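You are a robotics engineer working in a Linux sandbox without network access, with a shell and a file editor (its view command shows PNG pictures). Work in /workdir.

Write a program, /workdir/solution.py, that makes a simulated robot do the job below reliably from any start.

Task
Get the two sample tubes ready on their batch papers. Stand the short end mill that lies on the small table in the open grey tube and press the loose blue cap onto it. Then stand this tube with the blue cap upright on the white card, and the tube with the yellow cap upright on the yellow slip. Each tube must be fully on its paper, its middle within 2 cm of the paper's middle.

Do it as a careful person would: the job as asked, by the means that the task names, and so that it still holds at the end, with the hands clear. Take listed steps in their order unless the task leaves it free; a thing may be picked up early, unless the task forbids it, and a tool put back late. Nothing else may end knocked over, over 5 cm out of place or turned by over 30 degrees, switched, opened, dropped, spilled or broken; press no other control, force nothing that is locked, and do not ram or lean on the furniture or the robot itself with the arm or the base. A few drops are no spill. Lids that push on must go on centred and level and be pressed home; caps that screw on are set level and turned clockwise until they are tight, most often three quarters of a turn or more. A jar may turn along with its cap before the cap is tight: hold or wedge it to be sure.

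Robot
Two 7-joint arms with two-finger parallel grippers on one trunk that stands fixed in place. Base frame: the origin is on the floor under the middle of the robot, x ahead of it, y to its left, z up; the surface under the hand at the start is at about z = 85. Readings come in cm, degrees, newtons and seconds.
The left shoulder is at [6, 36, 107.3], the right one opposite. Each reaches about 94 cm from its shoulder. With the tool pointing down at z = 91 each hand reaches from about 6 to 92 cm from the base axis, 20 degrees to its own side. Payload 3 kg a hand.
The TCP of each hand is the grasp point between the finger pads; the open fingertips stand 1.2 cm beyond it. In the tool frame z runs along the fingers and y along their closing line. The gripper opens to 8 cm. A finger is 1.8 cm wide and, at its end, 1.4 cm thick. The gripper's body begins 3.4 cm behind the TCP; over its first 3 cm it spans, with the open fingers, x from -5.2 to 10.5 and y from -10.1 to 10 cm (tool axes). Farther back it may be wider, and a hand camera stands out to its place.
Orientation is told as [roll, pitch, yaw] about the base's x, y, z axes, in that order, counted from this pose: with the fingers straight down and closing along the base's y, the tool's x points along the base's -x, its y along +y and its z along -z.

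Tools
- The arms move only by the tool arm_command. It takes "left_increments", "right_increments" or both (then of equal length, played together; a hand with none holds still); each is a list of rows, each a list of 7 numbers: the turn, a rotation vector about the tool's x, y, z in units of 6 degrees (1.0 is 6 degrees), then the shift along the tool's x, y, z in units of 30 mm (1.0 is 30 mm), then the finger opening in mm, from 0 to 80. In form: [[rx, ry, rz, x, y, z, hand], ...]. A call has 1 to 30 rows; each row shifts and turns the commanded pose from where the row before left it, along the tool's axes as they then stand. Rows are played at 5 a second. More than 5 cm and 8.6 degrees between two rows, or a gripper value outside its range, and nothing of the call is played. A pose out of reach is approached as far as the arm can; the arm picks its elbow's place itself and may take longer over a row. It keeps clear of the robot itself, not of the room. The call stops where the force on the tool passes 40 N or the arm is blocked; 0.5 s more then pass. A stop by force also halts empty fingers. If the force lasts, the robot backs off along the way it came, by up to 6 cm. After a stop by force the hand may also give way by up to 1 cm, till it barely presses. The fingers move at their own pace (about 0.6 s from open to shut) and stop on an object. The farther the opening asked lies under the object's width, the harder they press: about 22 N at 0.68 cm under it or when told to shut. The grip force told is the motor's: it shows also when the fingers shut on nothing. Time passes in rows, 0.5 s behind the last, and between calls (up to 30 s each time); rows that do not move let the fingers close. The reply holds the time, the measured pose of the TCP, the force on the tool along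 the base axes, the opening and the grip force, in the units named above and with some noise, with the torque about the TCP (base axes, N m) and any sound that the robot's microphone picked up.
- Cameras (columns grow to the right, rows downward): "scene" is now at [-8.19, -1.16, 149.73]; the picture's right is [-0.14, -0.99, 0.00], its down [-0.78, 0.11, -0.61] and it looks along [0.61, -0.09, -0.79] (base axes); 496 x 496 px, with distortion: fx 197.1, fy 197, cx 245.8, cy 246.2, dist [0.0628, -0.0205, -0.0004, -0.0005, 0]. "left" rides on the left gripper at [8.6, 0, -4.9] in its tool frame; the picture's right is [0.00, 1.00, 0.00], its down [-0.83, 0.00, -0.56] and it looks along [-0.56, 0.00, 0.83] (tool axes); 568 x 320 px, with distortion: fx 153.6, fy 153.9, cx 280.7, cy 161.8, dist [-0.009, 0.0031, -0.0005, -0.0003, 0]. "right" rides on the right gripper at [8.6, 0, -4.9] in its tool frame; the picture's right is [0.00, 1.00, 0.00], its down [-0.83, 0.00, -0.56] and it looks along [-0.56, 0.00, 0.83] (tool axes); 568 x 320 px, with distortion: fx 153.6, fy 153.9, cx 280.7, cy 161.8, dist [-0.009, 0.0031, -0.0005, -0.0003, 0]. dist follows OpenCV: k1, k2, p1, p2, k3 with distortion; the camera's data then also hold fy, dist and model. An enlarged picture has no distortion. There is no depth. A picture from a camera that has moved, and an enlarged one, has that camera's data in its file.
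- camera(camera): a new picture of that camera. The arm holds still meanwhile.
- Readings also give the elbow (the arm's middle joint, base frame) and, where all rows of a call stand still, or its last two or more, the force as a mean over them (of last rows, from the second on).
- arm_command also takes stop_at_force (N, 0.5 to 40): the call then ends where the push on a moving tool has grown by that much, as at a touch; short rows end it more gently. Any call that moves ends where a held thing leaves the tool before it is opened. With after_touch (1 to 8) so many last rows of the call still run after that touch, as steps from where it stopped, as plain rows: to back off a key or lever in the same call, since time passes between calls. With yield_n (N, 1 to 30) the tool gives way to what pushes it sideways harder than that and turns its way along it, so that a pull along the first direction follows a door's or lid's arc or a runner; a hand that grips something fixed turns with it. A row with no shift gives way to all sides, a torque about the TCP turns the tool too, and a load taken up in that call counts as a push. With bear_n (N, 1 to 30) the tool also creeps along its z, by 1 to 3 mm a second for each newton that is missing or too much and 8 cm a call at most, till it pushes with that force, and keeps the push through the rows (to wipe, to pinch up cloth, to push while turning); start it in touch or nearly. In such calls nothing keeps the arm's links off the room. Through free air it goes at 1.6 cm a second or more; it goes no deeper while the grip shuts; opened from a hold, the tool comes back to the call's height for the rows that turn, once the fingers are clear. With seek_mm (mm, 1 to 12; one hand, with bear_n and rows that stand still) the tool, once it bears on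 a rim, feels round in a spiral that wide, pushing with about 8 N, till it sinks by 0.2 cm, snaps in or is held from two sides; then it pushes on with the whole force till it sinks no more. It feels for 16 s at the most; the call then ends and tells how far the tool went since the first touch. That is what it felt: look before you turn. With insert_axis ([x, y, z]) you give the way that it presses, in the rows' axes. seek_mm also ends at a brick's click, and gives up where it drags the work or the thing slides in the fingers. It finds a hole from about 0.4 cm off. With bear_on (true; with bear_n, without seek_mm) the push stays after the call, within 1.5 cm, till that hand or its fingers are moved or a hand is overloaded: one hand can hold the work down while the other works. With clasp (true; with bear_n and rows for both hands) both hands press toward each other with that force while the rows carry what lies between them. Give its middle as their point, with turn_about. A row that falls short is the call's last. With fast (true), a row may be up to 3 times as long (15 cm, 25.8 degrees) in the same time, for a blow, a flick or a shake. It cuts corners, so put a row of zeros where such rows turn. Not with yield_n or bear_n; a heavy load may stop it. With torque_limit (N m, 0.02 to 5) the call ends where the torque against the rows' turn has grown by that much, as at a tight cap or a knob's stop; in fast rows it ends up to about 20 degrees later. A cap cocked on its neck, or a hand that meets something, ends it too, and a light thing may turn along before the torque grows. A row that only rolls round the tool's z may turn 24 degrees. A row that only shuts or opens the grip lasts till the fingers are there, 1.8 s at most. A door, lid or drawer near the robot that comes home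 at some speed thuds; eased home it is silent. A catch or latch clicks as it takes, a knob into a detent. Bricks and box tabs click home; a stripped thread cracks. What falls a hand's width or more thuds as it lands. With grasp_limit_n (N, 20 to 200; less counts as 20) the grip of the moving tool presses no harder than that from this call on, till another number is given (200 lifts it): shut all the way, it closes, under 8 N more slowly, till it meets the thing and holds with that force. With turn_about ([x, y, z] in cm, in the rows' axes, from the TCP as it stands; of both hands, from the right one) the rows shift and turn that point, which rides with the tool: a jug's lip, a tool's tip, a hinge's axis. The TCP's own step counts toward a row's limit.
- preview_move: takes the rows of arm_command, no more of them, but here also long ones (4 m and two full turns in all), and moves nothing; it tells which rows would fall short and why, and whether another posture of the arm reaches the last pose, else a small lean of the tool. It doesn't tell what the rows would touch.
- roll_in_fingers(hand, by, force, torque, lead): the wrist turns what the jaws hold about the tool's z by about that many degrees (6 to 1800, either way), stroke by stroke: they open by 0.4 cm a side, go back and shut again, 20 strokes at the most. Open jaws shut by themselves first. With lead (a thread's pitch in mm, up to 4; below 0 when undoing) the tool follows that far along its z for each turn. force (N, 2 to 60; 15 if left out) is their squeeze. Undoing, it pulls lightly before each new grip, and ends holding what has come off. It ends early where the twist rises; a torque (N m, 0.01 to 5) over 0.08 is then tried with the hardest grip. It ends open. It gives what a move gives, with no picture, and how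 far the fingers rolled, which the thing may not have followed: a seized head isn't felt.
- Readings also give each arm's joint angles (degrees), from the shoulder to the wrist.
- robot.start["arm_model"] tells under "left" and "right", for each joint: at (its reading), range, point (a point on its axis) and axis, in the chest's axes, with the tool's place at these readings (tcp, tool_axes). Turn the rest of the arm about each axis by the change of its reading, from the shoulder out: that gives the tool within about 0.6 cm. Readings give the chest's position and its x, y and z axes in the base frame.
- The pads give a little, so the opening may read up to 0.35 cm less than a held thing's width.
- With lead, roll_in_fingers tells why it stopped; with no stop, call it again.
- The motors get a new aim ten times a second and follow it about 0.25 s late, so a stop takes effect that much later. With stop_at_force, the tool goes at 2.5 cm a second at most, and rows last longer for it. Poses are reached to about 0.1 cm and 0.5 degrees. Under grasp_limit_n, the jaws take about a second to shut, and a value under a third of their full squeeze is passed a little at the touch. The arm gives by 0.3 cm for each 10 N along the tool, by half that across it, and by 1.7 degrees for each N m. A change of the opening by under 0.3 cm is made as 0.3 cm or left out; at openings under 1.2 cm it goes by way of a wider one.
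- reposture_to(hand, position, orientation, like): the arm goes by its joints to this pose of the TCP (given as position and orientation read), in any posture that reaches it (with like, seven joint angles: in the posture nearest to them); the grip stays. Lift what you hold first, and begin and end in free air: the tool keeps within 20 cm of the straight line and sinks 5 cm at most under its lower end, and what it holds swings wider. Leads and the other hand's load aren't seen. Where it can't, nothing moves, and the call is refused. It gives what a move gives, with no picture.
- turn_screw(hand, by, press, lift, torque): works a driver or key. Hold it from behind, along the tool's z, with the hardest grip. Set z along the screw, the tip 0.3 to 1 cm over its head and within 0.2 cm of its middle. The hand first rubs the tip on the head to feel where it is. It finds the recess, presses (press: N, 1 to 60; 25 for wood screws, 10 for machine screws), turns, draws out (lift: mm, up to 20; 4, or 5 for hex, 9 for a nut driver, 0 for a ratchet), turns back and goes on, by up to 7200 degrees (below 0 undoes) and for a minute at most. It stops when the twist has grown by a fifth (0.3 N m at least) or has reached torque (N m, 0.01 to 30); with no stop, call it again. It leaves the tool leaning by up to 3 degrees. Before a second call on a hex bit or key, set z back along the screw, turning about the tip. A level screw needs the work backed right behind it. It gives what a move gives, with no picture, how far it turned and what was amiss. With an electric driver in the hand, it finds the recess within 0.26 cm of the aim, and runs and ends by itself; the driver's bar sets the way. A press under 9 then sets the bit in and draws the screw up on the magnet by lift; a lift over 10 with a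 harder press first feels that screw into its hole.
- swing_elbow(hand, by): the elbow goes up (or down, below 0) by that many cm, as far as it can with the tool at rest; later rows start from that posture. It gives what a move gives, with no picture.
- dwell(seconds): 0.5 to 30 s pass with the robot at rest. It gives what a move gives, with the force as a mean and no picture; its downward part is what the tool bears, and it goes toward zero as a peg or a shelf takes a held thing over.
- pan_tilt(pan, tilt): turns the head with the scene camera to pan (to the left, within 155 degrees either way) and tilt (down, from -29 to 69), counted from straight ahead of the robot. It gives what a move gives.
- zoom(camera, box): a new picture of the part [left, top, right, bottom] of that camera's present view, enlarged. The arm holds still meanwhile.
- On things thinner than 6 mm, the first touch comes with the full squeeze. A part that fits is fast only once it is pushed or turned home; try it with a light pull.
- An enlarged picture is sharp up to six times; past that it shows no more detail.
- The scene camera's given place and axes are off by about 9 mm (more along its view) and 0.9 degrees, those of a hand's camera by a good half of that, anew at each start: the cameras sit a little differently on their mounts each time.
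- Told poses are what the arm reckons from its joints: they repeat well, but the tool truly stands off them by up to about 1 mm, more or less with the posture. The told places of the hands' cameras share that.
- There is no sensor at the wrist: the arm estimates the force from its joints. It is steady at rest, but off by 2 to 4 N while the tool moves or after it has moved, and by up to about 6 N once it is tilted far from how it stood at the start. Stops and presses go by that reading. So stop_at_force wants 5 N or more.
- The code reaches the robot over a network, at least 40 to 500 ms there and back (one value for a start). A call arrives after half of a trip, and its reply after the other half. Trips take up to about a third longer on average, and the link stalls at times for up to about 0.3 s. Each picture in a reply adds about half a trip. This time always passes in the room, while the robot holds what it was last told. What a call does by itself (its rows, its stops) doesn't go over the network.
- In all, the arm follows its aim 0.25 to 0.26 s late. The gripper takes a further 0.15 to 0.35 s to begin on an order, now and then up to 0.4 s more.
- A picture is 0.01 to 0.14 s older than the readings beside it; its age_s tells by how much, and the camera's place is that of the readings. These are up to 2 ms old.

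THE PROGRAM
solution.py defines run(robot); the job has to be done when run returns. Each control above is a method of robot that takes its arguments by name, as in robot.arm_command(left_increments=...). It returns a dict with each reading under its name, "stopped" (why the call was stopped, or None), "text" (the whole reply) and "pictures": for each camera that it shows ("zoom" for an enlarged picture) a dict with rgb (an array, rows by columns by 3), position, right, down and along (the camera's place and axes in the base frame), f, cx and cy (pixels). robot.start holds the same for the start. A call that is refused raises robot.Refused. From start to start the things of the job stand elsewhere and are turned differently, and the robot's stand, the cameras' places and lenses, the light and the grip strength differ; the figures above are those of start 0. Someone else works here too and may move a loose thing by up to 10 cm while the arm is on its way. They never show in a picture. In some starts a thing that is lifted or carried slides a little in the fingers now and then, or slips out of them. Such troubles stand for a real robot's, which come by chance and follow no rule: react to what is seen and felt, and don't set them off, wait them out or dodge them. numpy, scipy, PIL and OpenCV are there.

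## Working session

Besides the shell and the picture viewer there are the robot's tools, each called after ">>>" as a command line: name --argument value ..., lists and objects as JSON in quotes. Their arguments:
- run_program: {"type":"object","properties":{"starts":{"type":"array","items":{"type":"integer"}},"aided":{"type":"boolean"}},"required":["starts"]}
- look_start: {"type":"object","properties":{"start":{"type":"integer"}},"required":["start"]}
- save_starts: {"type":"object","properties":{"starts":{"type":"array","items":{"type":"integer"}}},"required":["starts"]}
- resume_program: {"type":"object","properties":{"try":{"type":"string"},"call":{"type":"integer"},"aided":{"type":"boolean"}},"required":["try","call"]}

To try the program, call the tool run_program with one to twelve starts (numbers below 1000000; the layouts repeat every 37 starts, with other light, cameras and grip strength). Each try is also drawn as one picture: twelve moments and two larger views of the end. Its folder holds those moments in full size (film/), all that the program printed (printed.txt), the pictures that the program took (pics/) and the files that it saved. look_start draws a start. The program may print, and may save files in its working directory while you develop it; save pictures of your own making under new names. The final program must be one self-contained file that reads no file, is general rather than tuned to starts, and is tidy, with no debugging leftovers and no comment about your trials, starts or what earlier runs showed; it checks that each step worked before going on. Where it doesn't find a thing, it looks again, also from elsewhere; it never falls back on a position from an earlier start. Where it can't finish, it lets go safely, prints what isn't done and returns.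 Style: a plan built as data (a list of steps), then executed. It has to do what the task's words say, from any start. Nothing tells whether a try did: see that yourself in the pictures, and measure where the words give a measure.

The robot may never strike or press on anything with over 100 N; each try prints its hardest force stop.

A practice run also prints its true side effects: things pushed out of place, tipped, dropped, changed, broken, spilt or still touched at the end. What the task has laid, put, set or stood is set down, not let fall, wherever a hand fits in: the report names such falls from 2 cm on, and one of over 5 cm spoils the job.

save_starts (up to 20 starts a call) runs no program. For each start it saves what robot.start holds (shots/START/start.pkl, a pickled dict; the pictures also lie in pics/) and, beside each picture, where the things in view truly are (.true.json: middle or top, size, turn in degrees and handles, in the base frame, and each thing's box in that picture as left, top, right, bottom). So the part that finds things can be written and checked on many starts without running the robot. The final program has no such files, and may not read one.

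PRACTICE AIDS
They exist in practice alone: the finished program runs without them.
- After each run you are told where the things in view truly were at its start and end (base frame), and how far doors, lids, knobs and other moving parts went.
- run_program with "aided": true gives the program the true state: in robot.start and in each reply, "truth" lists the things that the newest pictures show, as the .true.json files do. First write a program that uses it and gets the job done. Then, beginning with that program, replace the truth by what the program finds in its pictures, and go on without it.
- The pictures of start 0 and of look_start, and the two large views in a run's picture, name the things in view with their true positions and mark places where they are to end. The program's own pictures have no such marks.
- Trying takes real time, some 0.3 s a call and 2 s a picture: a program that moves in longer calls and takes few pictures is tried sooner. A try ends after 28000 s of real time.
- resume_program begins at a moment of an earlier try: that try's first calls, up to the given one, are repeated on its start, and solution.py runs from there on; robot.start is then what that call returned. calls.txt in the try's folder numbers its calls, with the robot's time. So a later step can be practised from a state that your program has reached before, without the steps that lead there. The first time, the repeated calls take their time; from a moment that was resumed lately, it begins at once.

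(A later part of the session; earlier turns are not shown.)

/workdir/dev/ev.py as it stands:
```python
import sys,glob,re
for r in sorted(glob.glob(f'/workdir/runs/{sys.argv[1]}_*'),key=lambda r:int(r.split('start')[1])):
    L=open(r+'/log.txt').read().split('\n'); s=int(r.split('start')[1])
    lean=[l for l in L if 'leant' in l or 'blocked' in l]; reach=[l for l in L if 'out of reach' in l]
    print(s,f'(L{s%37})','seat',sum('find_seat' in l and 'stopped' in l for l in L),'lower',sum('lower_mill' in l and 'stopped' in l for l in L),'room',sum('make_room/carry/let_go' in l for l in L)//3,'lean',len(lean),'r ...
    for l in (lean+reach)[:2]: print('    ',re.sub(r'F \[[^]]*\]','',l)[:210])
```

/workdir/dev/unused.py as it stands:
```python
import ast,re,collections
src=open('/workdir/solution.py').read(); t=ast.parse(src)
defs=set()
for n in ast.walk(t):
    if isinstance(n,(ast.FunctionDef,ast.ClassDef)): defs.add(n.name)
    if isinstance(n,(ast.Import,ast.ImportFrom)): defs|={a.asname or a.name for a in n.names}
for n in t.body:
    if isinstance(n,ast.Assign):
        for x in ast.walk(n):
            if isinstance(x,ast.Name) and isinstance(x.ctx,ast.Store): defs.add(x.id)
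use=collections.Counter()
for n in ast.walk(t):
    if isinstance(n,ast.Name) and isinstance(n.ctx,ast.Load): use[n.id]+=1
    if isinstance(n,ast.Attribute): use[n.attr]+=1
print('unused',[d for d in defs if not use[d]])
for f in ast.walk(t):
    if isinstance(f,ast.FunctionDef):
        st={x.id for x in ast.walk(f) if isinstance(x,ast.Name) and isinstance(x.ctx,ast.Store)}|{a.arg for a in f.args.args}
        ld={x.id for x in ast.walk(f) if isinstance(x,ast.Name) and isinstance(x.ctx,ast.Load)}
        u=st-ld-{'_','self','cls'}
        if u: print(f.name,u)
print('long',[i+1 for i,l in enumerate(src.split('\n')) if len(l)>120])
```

>>> run_program --starts '[747,756,761,762,764,766,768,769,770,771,776]' --aided true

```text
start 747: the program ran to its end; ended at 460 s after 316 calls; force stops 0; side effects: none; picture: runs/034_start747/film.png
truly, at the start (base frame, cm): short sample mill middle [66.4, 7.0, 85.5], turned 90.0 degrees; tube top [71.7, 3.3, 85.4], turned -130.0 degrees; short tool tube middle [71.7, 3.3, 89.7], turned -130.0 degrees; batch card middle [78.0, -24.0, 85.0], turned 90.0 degrees; short tool tube middle [75.8, 32.8, 89.7], turned -161.0 degrees; spent batch slip middle [76.0, 20.0, 85.0], its own corners [[79.8, 13.7, 85.0], [79.8, 26.4, 85.0], [72.2, 26.4, 85.0], [72.2, 13.7, 85.0]], 100% lying open; tube cap middle [64.0, -14.0, 85.7], turned 90.0 degrees; rubber stamp middle [60.0, -27.0, 88.9], turned 90.0 degrees; ink pad middle [43.0, -22.0, 85.8], turned 90.0 degrees; tube cap middle [75.8, 32.8, 94.0], turned -161.0 degrees; sample cup middle [40.0, 0.0, 88.0], turned 90.0 degrees
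truly, at the end (base frame, cm): short sample mill middle [77.7, -23.9, 89.9], turned 28.0 degrees; tube top [77.9, -24.0, 85.4], turned -135.0 degrees; short tool tube middle [77.9, -24.0, 89.7], turned -135.0 degrees; batch card middle [78.0, -24.0, 85.0], turned 90.0 degrees; short tool tube middle [76.0, 20.3, 89.7], turned -162.0 degrees; spent batch slip middle [76.0, 20.0, 85.0], its own corners [[79.8, 13.7, 85.0], [79.8, 26.4, 85.0], [72.2, 26.4, 85.0], [72.2, 13.7, 85.0]], 100% lying open; rubber stamp middle [60.0, -27.0, 88.9], turned 90.0 degrees; tube cap middle [76.0, 20.3, 94.0], turned -162.0 degrees; tube cap middle [77.9, -24.0, 94.1], turned 66.0 degrees; ink pad middle [43.0, -22.0, 85.8], turned 90.0 degrees; sample cup middle [40.0, 0.0, 88.0], turned 90.0 degrees
setback: stopped in row 5 (right hand): the held thing left the tool; the commanded pose is now the measured o
setback: stopped in row 9 (right hand): the held thing left the tool; the commanded pose is now the measured o
all steps done

start 756: the program ran to its end; ended at 452 s after 328 calls; force stops 0; side effects: none; picture: runs/034_start756/film.png
truly, at the start (base frame, cm): short sample mill middle [53.5, -7.0, 85.5], turned -90.0 degrees; tube top [55.9, -14.0, 85.4], turned 168.0 degrees; short tool tube middle [55.9, -14.0, 89.7], turned 168.0 degrees; batch card middle [42.0, 24.0, 85.0], turned -90.0 degrees; short tool tube middle [67.0, -10.2, 89.7], turned -88.0 degrees; spent batch slip middle [44.0, -20.0, 85.0], its own corners [[40.2, -13.7, 85.0], [40.2, -26.3, 85.0], [47.8, -26.3, 85.0], [47.8, -13.6, 85.0]], 100% lying open; tube cap middle [56.0, 14.0, 85.7], turned -90.0 degrees; rubber stamp middle [60.0, 27.0, 88.9], turned -90.0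 degrees; tube cap middle [67.0, -10.2, 94.0], turned -88.0 degrees; ink pad middle [77.0, 22.0, 85.8], turned -90.0 degrees; sample cup middle [80.0, 0.0, 88.0], turned -90.0 degrees
truly, at the end (base frame, cm): short sample mill middle [41.9, 24.1, 89.9], turned 153.0 degrees; tube top [42.0, 23.9, 85.4], turned 168.0 degrees; short tool tube middle [42.0, 23.9, 89.7], turned 168.0 degrees; batch card middle [42.0, 24.0, 85.0], turned -90.0 degrees; short tool tube middle [43.8, -20.1, 89.7], turned -88.0 degrees; spent batch slip middle [44.0, -20.0, 85.0], its own corners [[40.2, -13.7, 85.0], [40.2, -26.4, 85.0], [47.8, -26.4, 85.0], [47.8, -13.7, 85.0]], 100% lying open; tube cap middle [43.8, -20.1, 94.1], turned -88.0 degrees; tube cap middle [42.0, 23.9, 94.1], turned -117.0 degrees; rubber stamp middle [60.0, 27.0, 88.9], turned -90.0 degrees; emergency stop middle [45.3, 62.0, 113.0], slid to -0.0 (shut 0.0, open 0.8); ink pad middle [77.0, 22.0, 85.8], turned -90.0 degrees; park key middle [47.6, 66.0, 105.0], slid to -0.0 (shut 0.0, open 0.4)
truly, parts that move: emergency stop slides from 0 (shut) to 8 (open) mm: -0 at the start, -0 to -0 on the way, -0 at the end; park key slides from 0 (shut) to 4 (open) mm: -0 at the start, -0 to -0 on the way, -0 at the end; clamp switch turns from 0 (shut) to 60 (open) degrees: 0 at the start, 0 to 0 on the way, 0 at the end; reference key slides from 0 (shut) to 4 (open) mm: -0 at the start, -0 to -0 on the way, -0 at the end
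setback: stopped in row 5 (right hand): the held thing left the tool; the commanded pose is now the measured o
setback: the fingers did not close on the mill
all steps done

start 761: the program ran to its end; ended at 369 s after 280 calls; force stops 0; side effects: none; picture: runs/034_start761/film.png
truly, at the start (base frame, cm): short sample mill middle [56.5, 7.0, 85.5], turned 90.0 degrees; tube top [53.1, -5.4, 85.4], turned 94.0 degrees; short tool tube middle [53.1, -5.4, 89.7], turned 94.0 degrees; batch card middle [68.0, -24.0, 85.0], turned 90.0 degrees; short tool tube middle [38.3, 6.5, 89.7], turned 179.0 degrees; spent batch slip middle [66.0, 20.0, 85.0], its own corners [[69.8, 13.7, 85.0], [69.8, 26.3, 85.0], [62.2, 26.3, 85.0], [62.2, 13.6, 85.0]], 100% lying open; rubber stamp middle [50.0, -27.0, 88.9], turned 90.0 degrees; ink pad middle [33.0, -22.0, 85.8], turned 90.0 degrees; tube cap middle [38.3, 6.5, 94.0], turned 179.0 degrees; tube cap middle [54.0, -14.0, 85.7], turned 90.0 degrees; emergency stop middle [64.7, -62.0, 113.0], slid to -0.0 (shut 0.0, open 0.8); sample cup middle [30.0, 0.0, 88.0], turned 90.0 degrees
truly, at the end (base frame, cm): short sample mill middle [67.8, -24.1, 89.9], turned 80.0 degrees; tube top [67.9, -24.1, 85.4], turned 96.0 degrees; short tool tube middle [67.9, -24.1, 89.7], turned 96.0 degrees; batch card middle [68.0, -24.0, 85.0], turned 90.0 degrees; short tool tube middle [66.0, 20.2, 89.7], turned 179.0 degrees; spent batch slip middle [66.0, 20.0, 85.0], its own corners [[69.8, 13.7, 85.0], [69.8, 26.4, 85.0], [62.2, 26.3, 85.0], [62.2, 13.6, 85.0]], 100% lying open; tube cap middle [66.0, 20.2, 94.0], turned 179.0 degrees; tube cap middle [67.9, -24.1, 94.1], turned 135.0 degrees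; rubber stamp middle [50.0, -27.0, 88.9], turned 90.0 degrees; ink pad middle [33.0, -22.0, 85.8], turned 90.0 degrees
truly, parts that move: emergency stop slides from 0 (shut) to 8 (open) mm: -0 at the start, -0 to -0 on the way, -0 at the end; clamp switch turns from 0 (shut) to 60 (open) degrees: 0 at the start, 0 to 0 on the way, 0 at the end
setback: stopped in row 12 (left hand): the held thing left the tool; the commanded pose is now the measured o
all steps done

start 762: the program ran to its end; ended at 404 s after 243 calls; force stops 0; side effects: none; picture: runs/034_start762/film.png
truly, at the start (base frame, cm): short sample mill middle [53.5, -7.0, 85.5], turned -90.0 degrees; tube top [67.0, 9.6, 85.4], turned 94.0 degrees; short tool tube middle [67.0, 9.6, 89.7], turned 94.0 degrees; batch card middle [42.0, 24.0, 85.0], turned -90.0 degrees; short tool tube middle [59.9, -23.4, 89.7], turned 177.0 degrees; spent batch slip middle [44.0, -20.0, 85.0], its own corners [[40.2, -13.7, 85.0], [40.2, -26.4, 85.0], [47.8, -26.4, 85.0], [47.8, -13.7, 85.0]], 100% lying open; tube cap middle [59.9, -23.4, 94.0], turned 177.0 degrees; rubber stamp middle [60.0, 27.0, 88.9], turned -90.0 degrees; tube cap middle [56.0, 14.0, 85.7], turned -90.0 degrees; ink pad middle [77.0, 22.0, 85.8], turned -90.0 degrees; sample cup middle [80.0, 0.0, 88.0], turned -90.0 degrees
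truly, at the end (base frame, cm): short sample mill middle [42.0, 23.9, 89.9], turned 164.0 degrees; tube top [41.9, 23.9, 85.4], turned 94.0 degrees; short tool tube middle [41.9, 23.9, 89.7], turned 94.0 degrees; batch card middle [42.0, 24.0, 85.0], turned -90.0 degrees; short tool tube middle [44.1, -20.0, 89.7], turned 178.0 degrees; spent batch slip middle [44.0, -20.0, 85.0], its own corners [[40.2, -13.7, 85.0], [40.2, -26.4, 85.0], [47.8, -26.4, 85.0], [47.8, -13.7, 85.0]], 100% lying open; tube cap middle [44.1, -20.0, 94.0], turned 178.0 degrees; tube cap middle [42.0, 23.9, 94.1], turned -14.0 degrees; rubber stamp middle [60.0, 27.0, 88.9], turned -90.0 degrees; emergency stop middle [45.3, 62.0, 113.0], slid to -0.0 (shut 0.0, open 0.8); ink pad middle [77.0, 22.0, 85.8], turned -90.0 degrees; park key middle [47.7, 66.0, 105.0], slid to -0.0 (shut 0.0, open 0.4)
truly, parts that move: park key slides from 0 (shut) to 4 (open) mm: -0 at the start, -0 to -0 on the way, -0 at the end; clamp switch turns from 0 (shut) to 60 (open) degrees: 0 at the start, 0 to 0 on the way, 0 at the end; emergency stop slides from 0 (shut) to 8 (open) mm: -0 at the start, -0 to -0 on the way, -0 at the end
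all steps done

start 764: the program ran to its end; ended at 422 s after 274 calls; force stops 0; side effects: none; picture: runs/034_start764/film.png
truly, at the start (base frame, cm): short sample mill middle [56.4, 2.0, 85.5], turned 90.0 degrees; tube top [44.4, -2.7, 85.4], turned -161.0 degrees; short tool tube middle [44.4, -2.7, 89.7], turned -161.0 degrees; batch card middle [68.0, -29.0, 85.0], turned 90.0 degrees; short tool tube middle [60.1, 19.5, 89.7], turned -175.0 degrees; spent batch slip middle [66.0, 15.0, 85.0], its own corners [[69.8, 8.7, 85.0], [69.8, 21.4, 85.0], [62.2, 21.4, 85.0], [62.2, 8.7, 85.0]], 100% lying open; tube cap middle [60.1, 19.5, 94.0], turned -175.0 degrees; rubber stamp middle [50.0, -32.0, 88.9], turned 90.0 degrees; tube cap middle [54.0, -19.0, 85.7], turned 90.0 degrees; ink pad middle [33.0, -27.0, 85.8], turned 90.0 degrees
truly, at the end (base frame, cm): short sample mill middle [68.1, -29.1, 89.9], turned 3.0 degrees; tube top [68.1, -29.1, 85.4], turned -161.0 degrees; short tool tube middle [68.1, -29.1, 89.7], turned -161.0 degrees; batch card middle [68.0, -29.0, 85.0], turned 90.0 degrees; short tool tube middle [66.1, 15.0, 89.7], turned -175.0 degrees; spent batch slip middle [66.0, 15.0, 85.0], its own corners [[69.8, 8.7, 85.0], [69.8, 21.4, 85.0], [62.2, 21.4, 85.0], [62.2, 8.7, 85.0]], 100% lying open; tube cap middle [66.1, 15.0, 94.0], turned -175.0 degrees; tube cap middle [68.1, -29.1, 94.1], turned 135.0 degrees; rubber stamp middle [50.0, -32.0, 88.9], turned 90.0 degrees; ink pad middle [33.0, -27.0, 85.8], turned 90.0 degrees
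setback: the fingers did not close on the mill
all steps done

start 766: the program ran to its end; ended at 494 s after 345 calls; force stops 0; side effects: none; picture: runs/034_start766/film.png
truly, at the start (base frame, cm): short sample mill middle [66.4, 7.0, 85.5], turned 90.0 degrees; tube top [56.6, 6.0, 85.4], turned -138.0 degrees; short tool tube middle [56.6, 6.0, 89.7], turned -138.0 degrees; batch card middle [78.0, -24.0, 85.0], turned 90.0 degrees; short tool tube middle [34.1, 15.8, 89.7], turned -43.0 degrees; spent batch slip middle [76.0, 20.0, 85.0], its own corners [[79.8, 13.7, 85.0], [79.8, 26.4, 85.0], [72.2, 26.4, 85.0], [72.2, 13.7, 85.0]], 100% lying open; rubber stamp middle [60.0, -27.0, 88.9], turned 90.0 degrees; tube cap middle [64.0, -14.0, 85.7], turned 90.0 degrees; ink pad middle [43.0, -22.0, 85.8], turned 90.0 degrees; tube cap middle [34.1, 15.8, 94.0], turned -43.0 degrees; sample cup middle [40.0, 0.0, 88.0], turned 90.0 degrees
truly, at the end (base frame, cm): short sample mill middle [77.8, -23.9, 89.9], turned 108.0 degrees; tube top [77.9, -24.1, 85.4], turned -139.0 degrees; short tool tube middle [77.9, -24.1, 89.7], turned -139.0 degrees; batch card middle [78.0, -24.0, 85.0], turned 90.0 degrees; short tool tube middle [76.0, 20.2, 89.7], turned -43.0 degrees; spent batch slip middle [75.9, 20.2, 85.0], its own corners [[79.9, 14.0, 85.0], [79.5, 26.7, 85.0], [71.9, 26.5, 85.0], [72.3, 13.8, 85.0]], 100% lying open; rubber stamp middle [60.0, -27.0, 88.9], turned 90.0 degrees; tube cap middle [76.0, 20.2, 94.0], turned -43.0 degrees; tube cap middle [77.9, -24.1, 94.1], turned 30.0 degrees; ink pad middle [43.0, -22.0, 85.8], turned 90.0 degrees; sample cup middle [40.0, 0.0, 88.0], turned 90.0 degrees
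setback: stopped in row 9 (left hand): the held thing left the tool; the commanded pose is now the measured on
setback: stopped in row 5 (left hand): the held thing left the tool; the commanded pose is now the measured on
setback: stopped in row 4 (left hand): the held thing left the tool; the commanded pose is now the measured on
all steps done

start 768: the program ran to its end; ended at 291 s after 198 calls; force stops 0; side effects: none; picture: runs/034_start768/film.png
truly, at the start (base frame, cm): short sample mill middle [61.4, 2.0, 85.5], turned 90.0 degrees; tube top [72.9, -6.5, 85.4], turned 135.0 degrees; short tool tube middle [72.9, -6.5, 89.7], turned 135.0 degrees; batch card middle [73.0, -29.0, 85.0], turned 90.0 degrees; short tool tube middle [45.8, 23.6, 89.7], turned -43.0 degrees; spent batch slip middle [71.0, 15.0, 85.0], its own corners [[74.8, 8.7, 85.0], [74.8, 21.4, 85.0], [67.2, 21.4, 85.0], [67.2, 8.7, 85.0]], 100% lying open; tube cap middle [45.8, 23.6, 94.0], turned -43.0 degrees; rubber stamp middle [55.0, -32.0, 88.9], turned 90.0 degrees; tube cap middle [59.0, -19.0, 85.7], turned 90.0 degrees; ink pad middle [38.0, -27.0, 85.8], turned 90.0 degrees; sample cup middle [35.0, -5.0, 88.0], turned 90.0 degrees
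truly, at the end (base frame, cm): short sample mill middle [73.2, -29.4, 89.9], turned 13.0 degrees; tube top [73.0, -29.0, 85.4], turned 136.0 degrees; short tool tube middle [73.0, -29.0, 89.7], turned 136.0 degrees; batch card middle [73.0, -29.0, 85.0], turned 90.0 degrees; short tool tube middle [70.9, 14.9, 89.7], turned -43.0 degrees; spent batch slip middle [71.0, 15.0, 85.0], its own corners [[74.8, 8.7, 85.0], [74.8, 21.4, 85.0], [67.2, 21.4, 85.0], [67.2, 8.7, 85.0]], 100% lying open; tube cap middle [70.9, 14.9, 94.0], turned -43.0 degrees; tube cap middle [73.0, -29.0, 94.1], turned 120.0 degrees; rubber stamp middle [55.0, -32.0, 88.9], turned 90.0 degrees; ink pad middle [38.0, -27.0, 85.8], turned 90.0 degrees
all steps done

start 769: the program ran to its end; ended at 597 s after 386 calls; force stops 0; side effects: none; picture: runs/034_start769/film.png
truly, at the start (base frame, cm): short sample mill middle [61.5, 7.0, 85.5], turned 90.0 degrees; tube top [59.1, 2.6, 85.4], turned 178.0 degrees; short tool tube middle [59.1, 2.6, 89.7], turned 178.0 degrees; batch card middle [73.0, -24.0, 85.0], turned 90.0 degrees; short tool tube middle [70.0, 11.5, 89.7], turned 114.0 degrees; spent batch slip middle [71.0, 20.0, 85.0], its own corners [[74.8, 13.7, 85.0], [74.8, 26.3, 85.0], [67.2, 26.3, 85.0], [67.2, 13.6, 85.0]], 100% lying open; rubber stamp middle [55.0, -27.0, 88.9], turned 90.0 degrees; tube cap middle [59.0, -14.0, 85.7], turned 90.0 degrees; ink pad middle [38.0, -22.0, 85.8], turned 90.0 degrees; tube cap middle [70.0, 11.5, 94.0], turned 114.0 degrees; sample cup middle [35.0, 0.0, 88.0], turned 90.0 degrees
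truly, at the end (base frame, cm): short sample mill middle [73.1, -23.8, 89.9], turned -14.0 degrees; tube top [73.0, -23.9, 85.4], turned -179.0 degrees; short tool tube middle [73.0, -23.9, 89.7], turned -179.0 degrees; batch card middle [73.0, -24.0, 85.0], turned 90.0 degrees; short tool tube middle [71.3, 20.2, 89.7], turned 113.0 degrees; spent batch slip middle [71.0, 20.0, 85.0], its own corners [[74.8, 13.6, 85.0], [74.8, 26.3, 85.0], [67.2, 26.3, 85.0], [67.2, 13.6, 85.0]], 100% lying open; tube cap middle [71.2, 20.1, 94.1], turned 113.0 degrees; rubber stamp middle [55.0, -27.0, 88.9], turned 90.0 degrees; tube cap middle [73.0, -23.9, 94.1], turned 30.0 degrees; ink pad middle [38.0, -22.0, 85.8], turned 90.0 degrees
setback: stopped in row 3 (left hand): the held thing left the tool; the commanded pose is now the measured on
setback: stopped in row 7 (left hand): the held thing left the tool; the commanded pose is now the measured on
setback: stopped in row 12 (left hand): the held thing left the tool; the commanded pose is now the measured o
all steps done

start 770: the program ran to its end; ended at 445 s after 302 calls; force stops 0; side effects: none; picture: runs/034_start770/film.png
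truly, at the start (base frame, cm): short sample mill middle [61.5, 7.0, 85.5], turned 90.0 degrees; tube top [44.7, 4.4, 85.4], turned -73.0 degrees; short tool tube middle [44.7, 4.4, 89.7], turned -73.0 degrees; batch card middle [73.0, -24.0, 85.0], turned 90.0 degrees; short tool tube middle [59.4, 14.9, 89.7], turned -131.0 degrees; spent batch slip middle [71.0, 20.0, 85.0], its own corners [[74.8, 13.7, 85.0], [74.8, 26.3, 85.0], [67.2, 26.3, 85.0], [67.2, 13.6, 85.0]], 100% lying open; tube cap middle [59.4, 14.9, 94.0], turned -131.0 degrees; tube cap middle [59.0, -14.0, 85.7], turned 90.0 degrees; rubber stamp middle [55.0, -27.0, 88.9], turned 90.0 degrees; ink pad middle [38.0, -22.0, 85.8], turned 90.0 degrees; sample cup middle [35.0, 0.0, 88.0], turned 90.0 degrees
truly, at the end (base frame, cm): short sample mill middle [73.2, -24.1, 89.9], turned 125.0 degrees; tube top [73.2, -24.1, 85.4], turned -71.0 degrees; short tool tube middle [73.2, -24.1, 89.7], turned -71.0 degrees; batch card middle [73.0, -24.0, 85.0], turned 90.0 degrees; short tool tube middle [70.9, 19.9, 89.7], turned -131.0 degrees; spent batch slip middle [71.0, 20.0, 85.0], its own corners [[74.8, 13.7, 85.0], [74.8, 26.4, 85.0], [67.2, 26.3, 85.0], [67.2, 13.6, 85.0]], 100% lying open; tube cap middle [70.9, 19.9, 94.0], turned -131.0 degrees; tube cap middle [73.2, -24.1, 94.1], turned 128.0 degrees; rubber stamp middle [55.0, -27.0, 88.9], turned 90.0 degrees; ink pad middle [38.0, -22.0, 85.8], turned 90.0 degrees
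setback: the fingers did not close on the mill
setback: stopped in row 9 (right hand): the held thing left the tool; the commanded pose is now the measured o
all steps done

start 771: the program ran to its end; ended at 286 s after 212 calls; force stops 0; side effects: none; picture: runs/034_start771/film.png
truly, at the start (base frame, cm): short sample mill middle [56.4, 2.0, 85.5], turned 90.0 degrees; tube top [72.5, -13.5, 85.4], turned -157.0 degrees; short tool tube middle [72.5, -13.5, 89.7], turned -157.0 degrees; batch card middle [68.0, -29.0, 85.0], turned 90.0 degrees; short tool tube middle [48.3, 16.5, 89.7], turned -33.0 degrees; spent batch slip middle [66.0, 15.0, 85.0], its own corners [[69.8, 8.7, 85.0], [69.8, 21.4, 85.0], [62.2, 21.4, 85.0], [62.2, 8.7, 85.0]], 100% lying open; rubber stamp middle [50.0, -32.0, 88.9], turned 90.0 degrees; tube cap middle [54.0, -19.0, 85.7], turned 90.0 degrees; tube cap middle [48.3, 16.5, 94.0], turned -33.0 degrees; ink pad middle [33.0, -27.0, 85.8], turned 90.0 degrees; sample cup middle [30.0, -5.0, 88.0], turned 90.0 degrees
truly, at the end (base frame, cm): short sample mill middle [67.7, -28.7, 89.9], turned 174.0 degrees; tube top [67.8, -28.7, 85.4], turned -161.0 degrees; short tool tube middle [67.8, -28.7, 89.7], turned -161.0 degrees; batch card middle [68.0, -29.0, 85.0], turned 90.0 degrees; short tool tube middle [66.0, 15.1, 89.7], turned -33.0 degrees; spent batch slip middle [66.0, 15.0, 85.0], its own corners [[69.8, 8.7, 85.0], [69.8, 21.4, 85.0], [62.2, 21.4, 85.0], [62.2, 8.7, 85.0]], 100% lying open; tube cap middle [65.9, 15.1, 94.0], turned -33.0 degrees; tube cap middle [67.8, -28.7, 94.1], turned 96.0 degrees; rubber stamp middle [50.0, -32.0, 88.9], turned 90.0 degrees; ink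 pad middle [33.0, -27.0, 85.8], turned 90.0 degrees
all steps done

start 776: the program ran to its end; ended at 329 s after 243 calls; force stops 0; side effects: none; picture: runs/034_start776/film.png
truly, at the start (base frame, cm): short sample mill middle [56.5, 2.0, 85.5], turned 90.0 degrees; tube top [48.5, 8.4, 85.4], turned -41.0 degrees; short tool tube middle [48.5, 8.4, 89.7], turned -41.0 degrees; batch card middle [68.0, -29.0, 85.0], turned 90.0 degrees; short tool tube middle [59.3, 14.7, 89.7], turned -170.0 degrees; spent batch slip middle [66.0, 15.0, 85.0], its own corners [[69.8, 8.7, 85.0], [69.8, 21.3, 85.0], [62.2, 21.3, 85.0], [62.2, 8.6, 85.0]], 100% lying open; tube cap middle [59.3, 14.7, 94.0], turned -170.0 degrees; tube cap middle [54.0, -19.0, 85.7], turned 90.0 degrees; rubber stamp middle [50.0, -32.0, 88.9], turned 90.0 degrees; ink pad middle [33.0, -27.0, 85.8], turned 90.0 degrees; sample cup middle [30.0, -5.0, 88.0], turned 90.0 degrees
truly, at the end (base frame, cm): short sample mill middle [67.9, -29.1, 89.9], turned -148.0 degrees; tube top [67.9, -29.0, 85.4], turned -42.0 degrees; short tool tube middle [67.9, -29.0, 89.7], turned -42.0 degrees; batch card middle [68.0, -29.0, 85.0], turned 90.0 degrees; short tool tube middle [66.2, 15.2, 89.7], turned -171.0 degrees; spent batch slip middle [66.0, 15.0, 85.0], its own corners [[69.9, 8.7, 85.0], [69.7, 21.4, 85.0], [62.1, 21.3, 85.0], [62.3, 8.6, 85.0]], 100% lying open; tube cap middle [66.2, 15.2, 94.0], turned -171.0 degrees; tube cap middle [67.9, -29.0, 94.1], turned 134.0 degrees; rubber stamp middle [50.0, -32.0, 88.9], turned 90.0 degrees; ink pad middle [33.0, -27.0, 85.8], turned 90.0 degrees
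all steps done
```

```bash
cd /workdir && python3 dev/ev.py 034; cp dev/final_v3.py solution.py; python3 dev/unused.py
```

```text
747 (L7) seat 0 lower 0 room 1 lean 0 reach 0 prev 0 hard [] snap 1
756 (L16) seat 3 lower 0 room 1 lean 0 reach 0 prev 0 hard [] snap 1
761 (L21) seat 4 lower 0 room 1 lean 0 reach 0 prev 0 hard [] snap 1
762 (L22) seat 5 lower 0 room 1 lean 0 reach 0 prev 0 hard [] snap 1
764 (L24) seat 6 lower 0 room 0 lean 0 reach 0 prev 0 hard [] snap 1
766 (L26) seat 4 lower 0 room 1 lean 0 reach 0 prev 0 hard [] snap 1
768 (L28) seat 0 lower 0 room 0 lean 0 reach 3 prev 0 hard [] snap 1
     [ 72  104.0]    fill/withdraw l [ 72.7   -6.1  105.94] [ 0. 31. 62.]  w 2.98 0.0 e23 ['left hand out of reach, approached as far as the arm can: row 2 (row 2: the arm is stretched; short by 0.1 cm and 3.0 degre
     [ 73  107.6]    survey/table_views l [ 70.44  -2.82 107.17] [-0. 27. 46.]  w 8.0 0.2 e24 ['left hand out of reach, approached as far as the arm can: row 4 (row 4: the arm is stretched; short by 0.7 cm and 3.0 d
769 (L29) seat 4 lower 0 room 2 lean 0 reach 0 prev 0 hard [] snap 1
770 (L30) seat 0 lower 0 room 1 lean 0 reach 0 prev 0 hard [] snap 1
771 (L31) seat 1 lower 0 room 0 lean 0 reach 0 prev 0 hard [] snap 1
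776 (L36) seat 0 lower 0 room 1 lean 0 reach 0 prev 0 hard [] snap 1
unused ['__init__']
long []
```

```bash
cd /workdir && cmp solution.py dev/final_v3.py && grep -c "development hooks" solution.py; tail -3 solution.py
```

```text
0
            if job.setbacks > 12:
                break
    print("not done: " + "; ".join(step.aim for step in pending) if pending else "all steps done")
```

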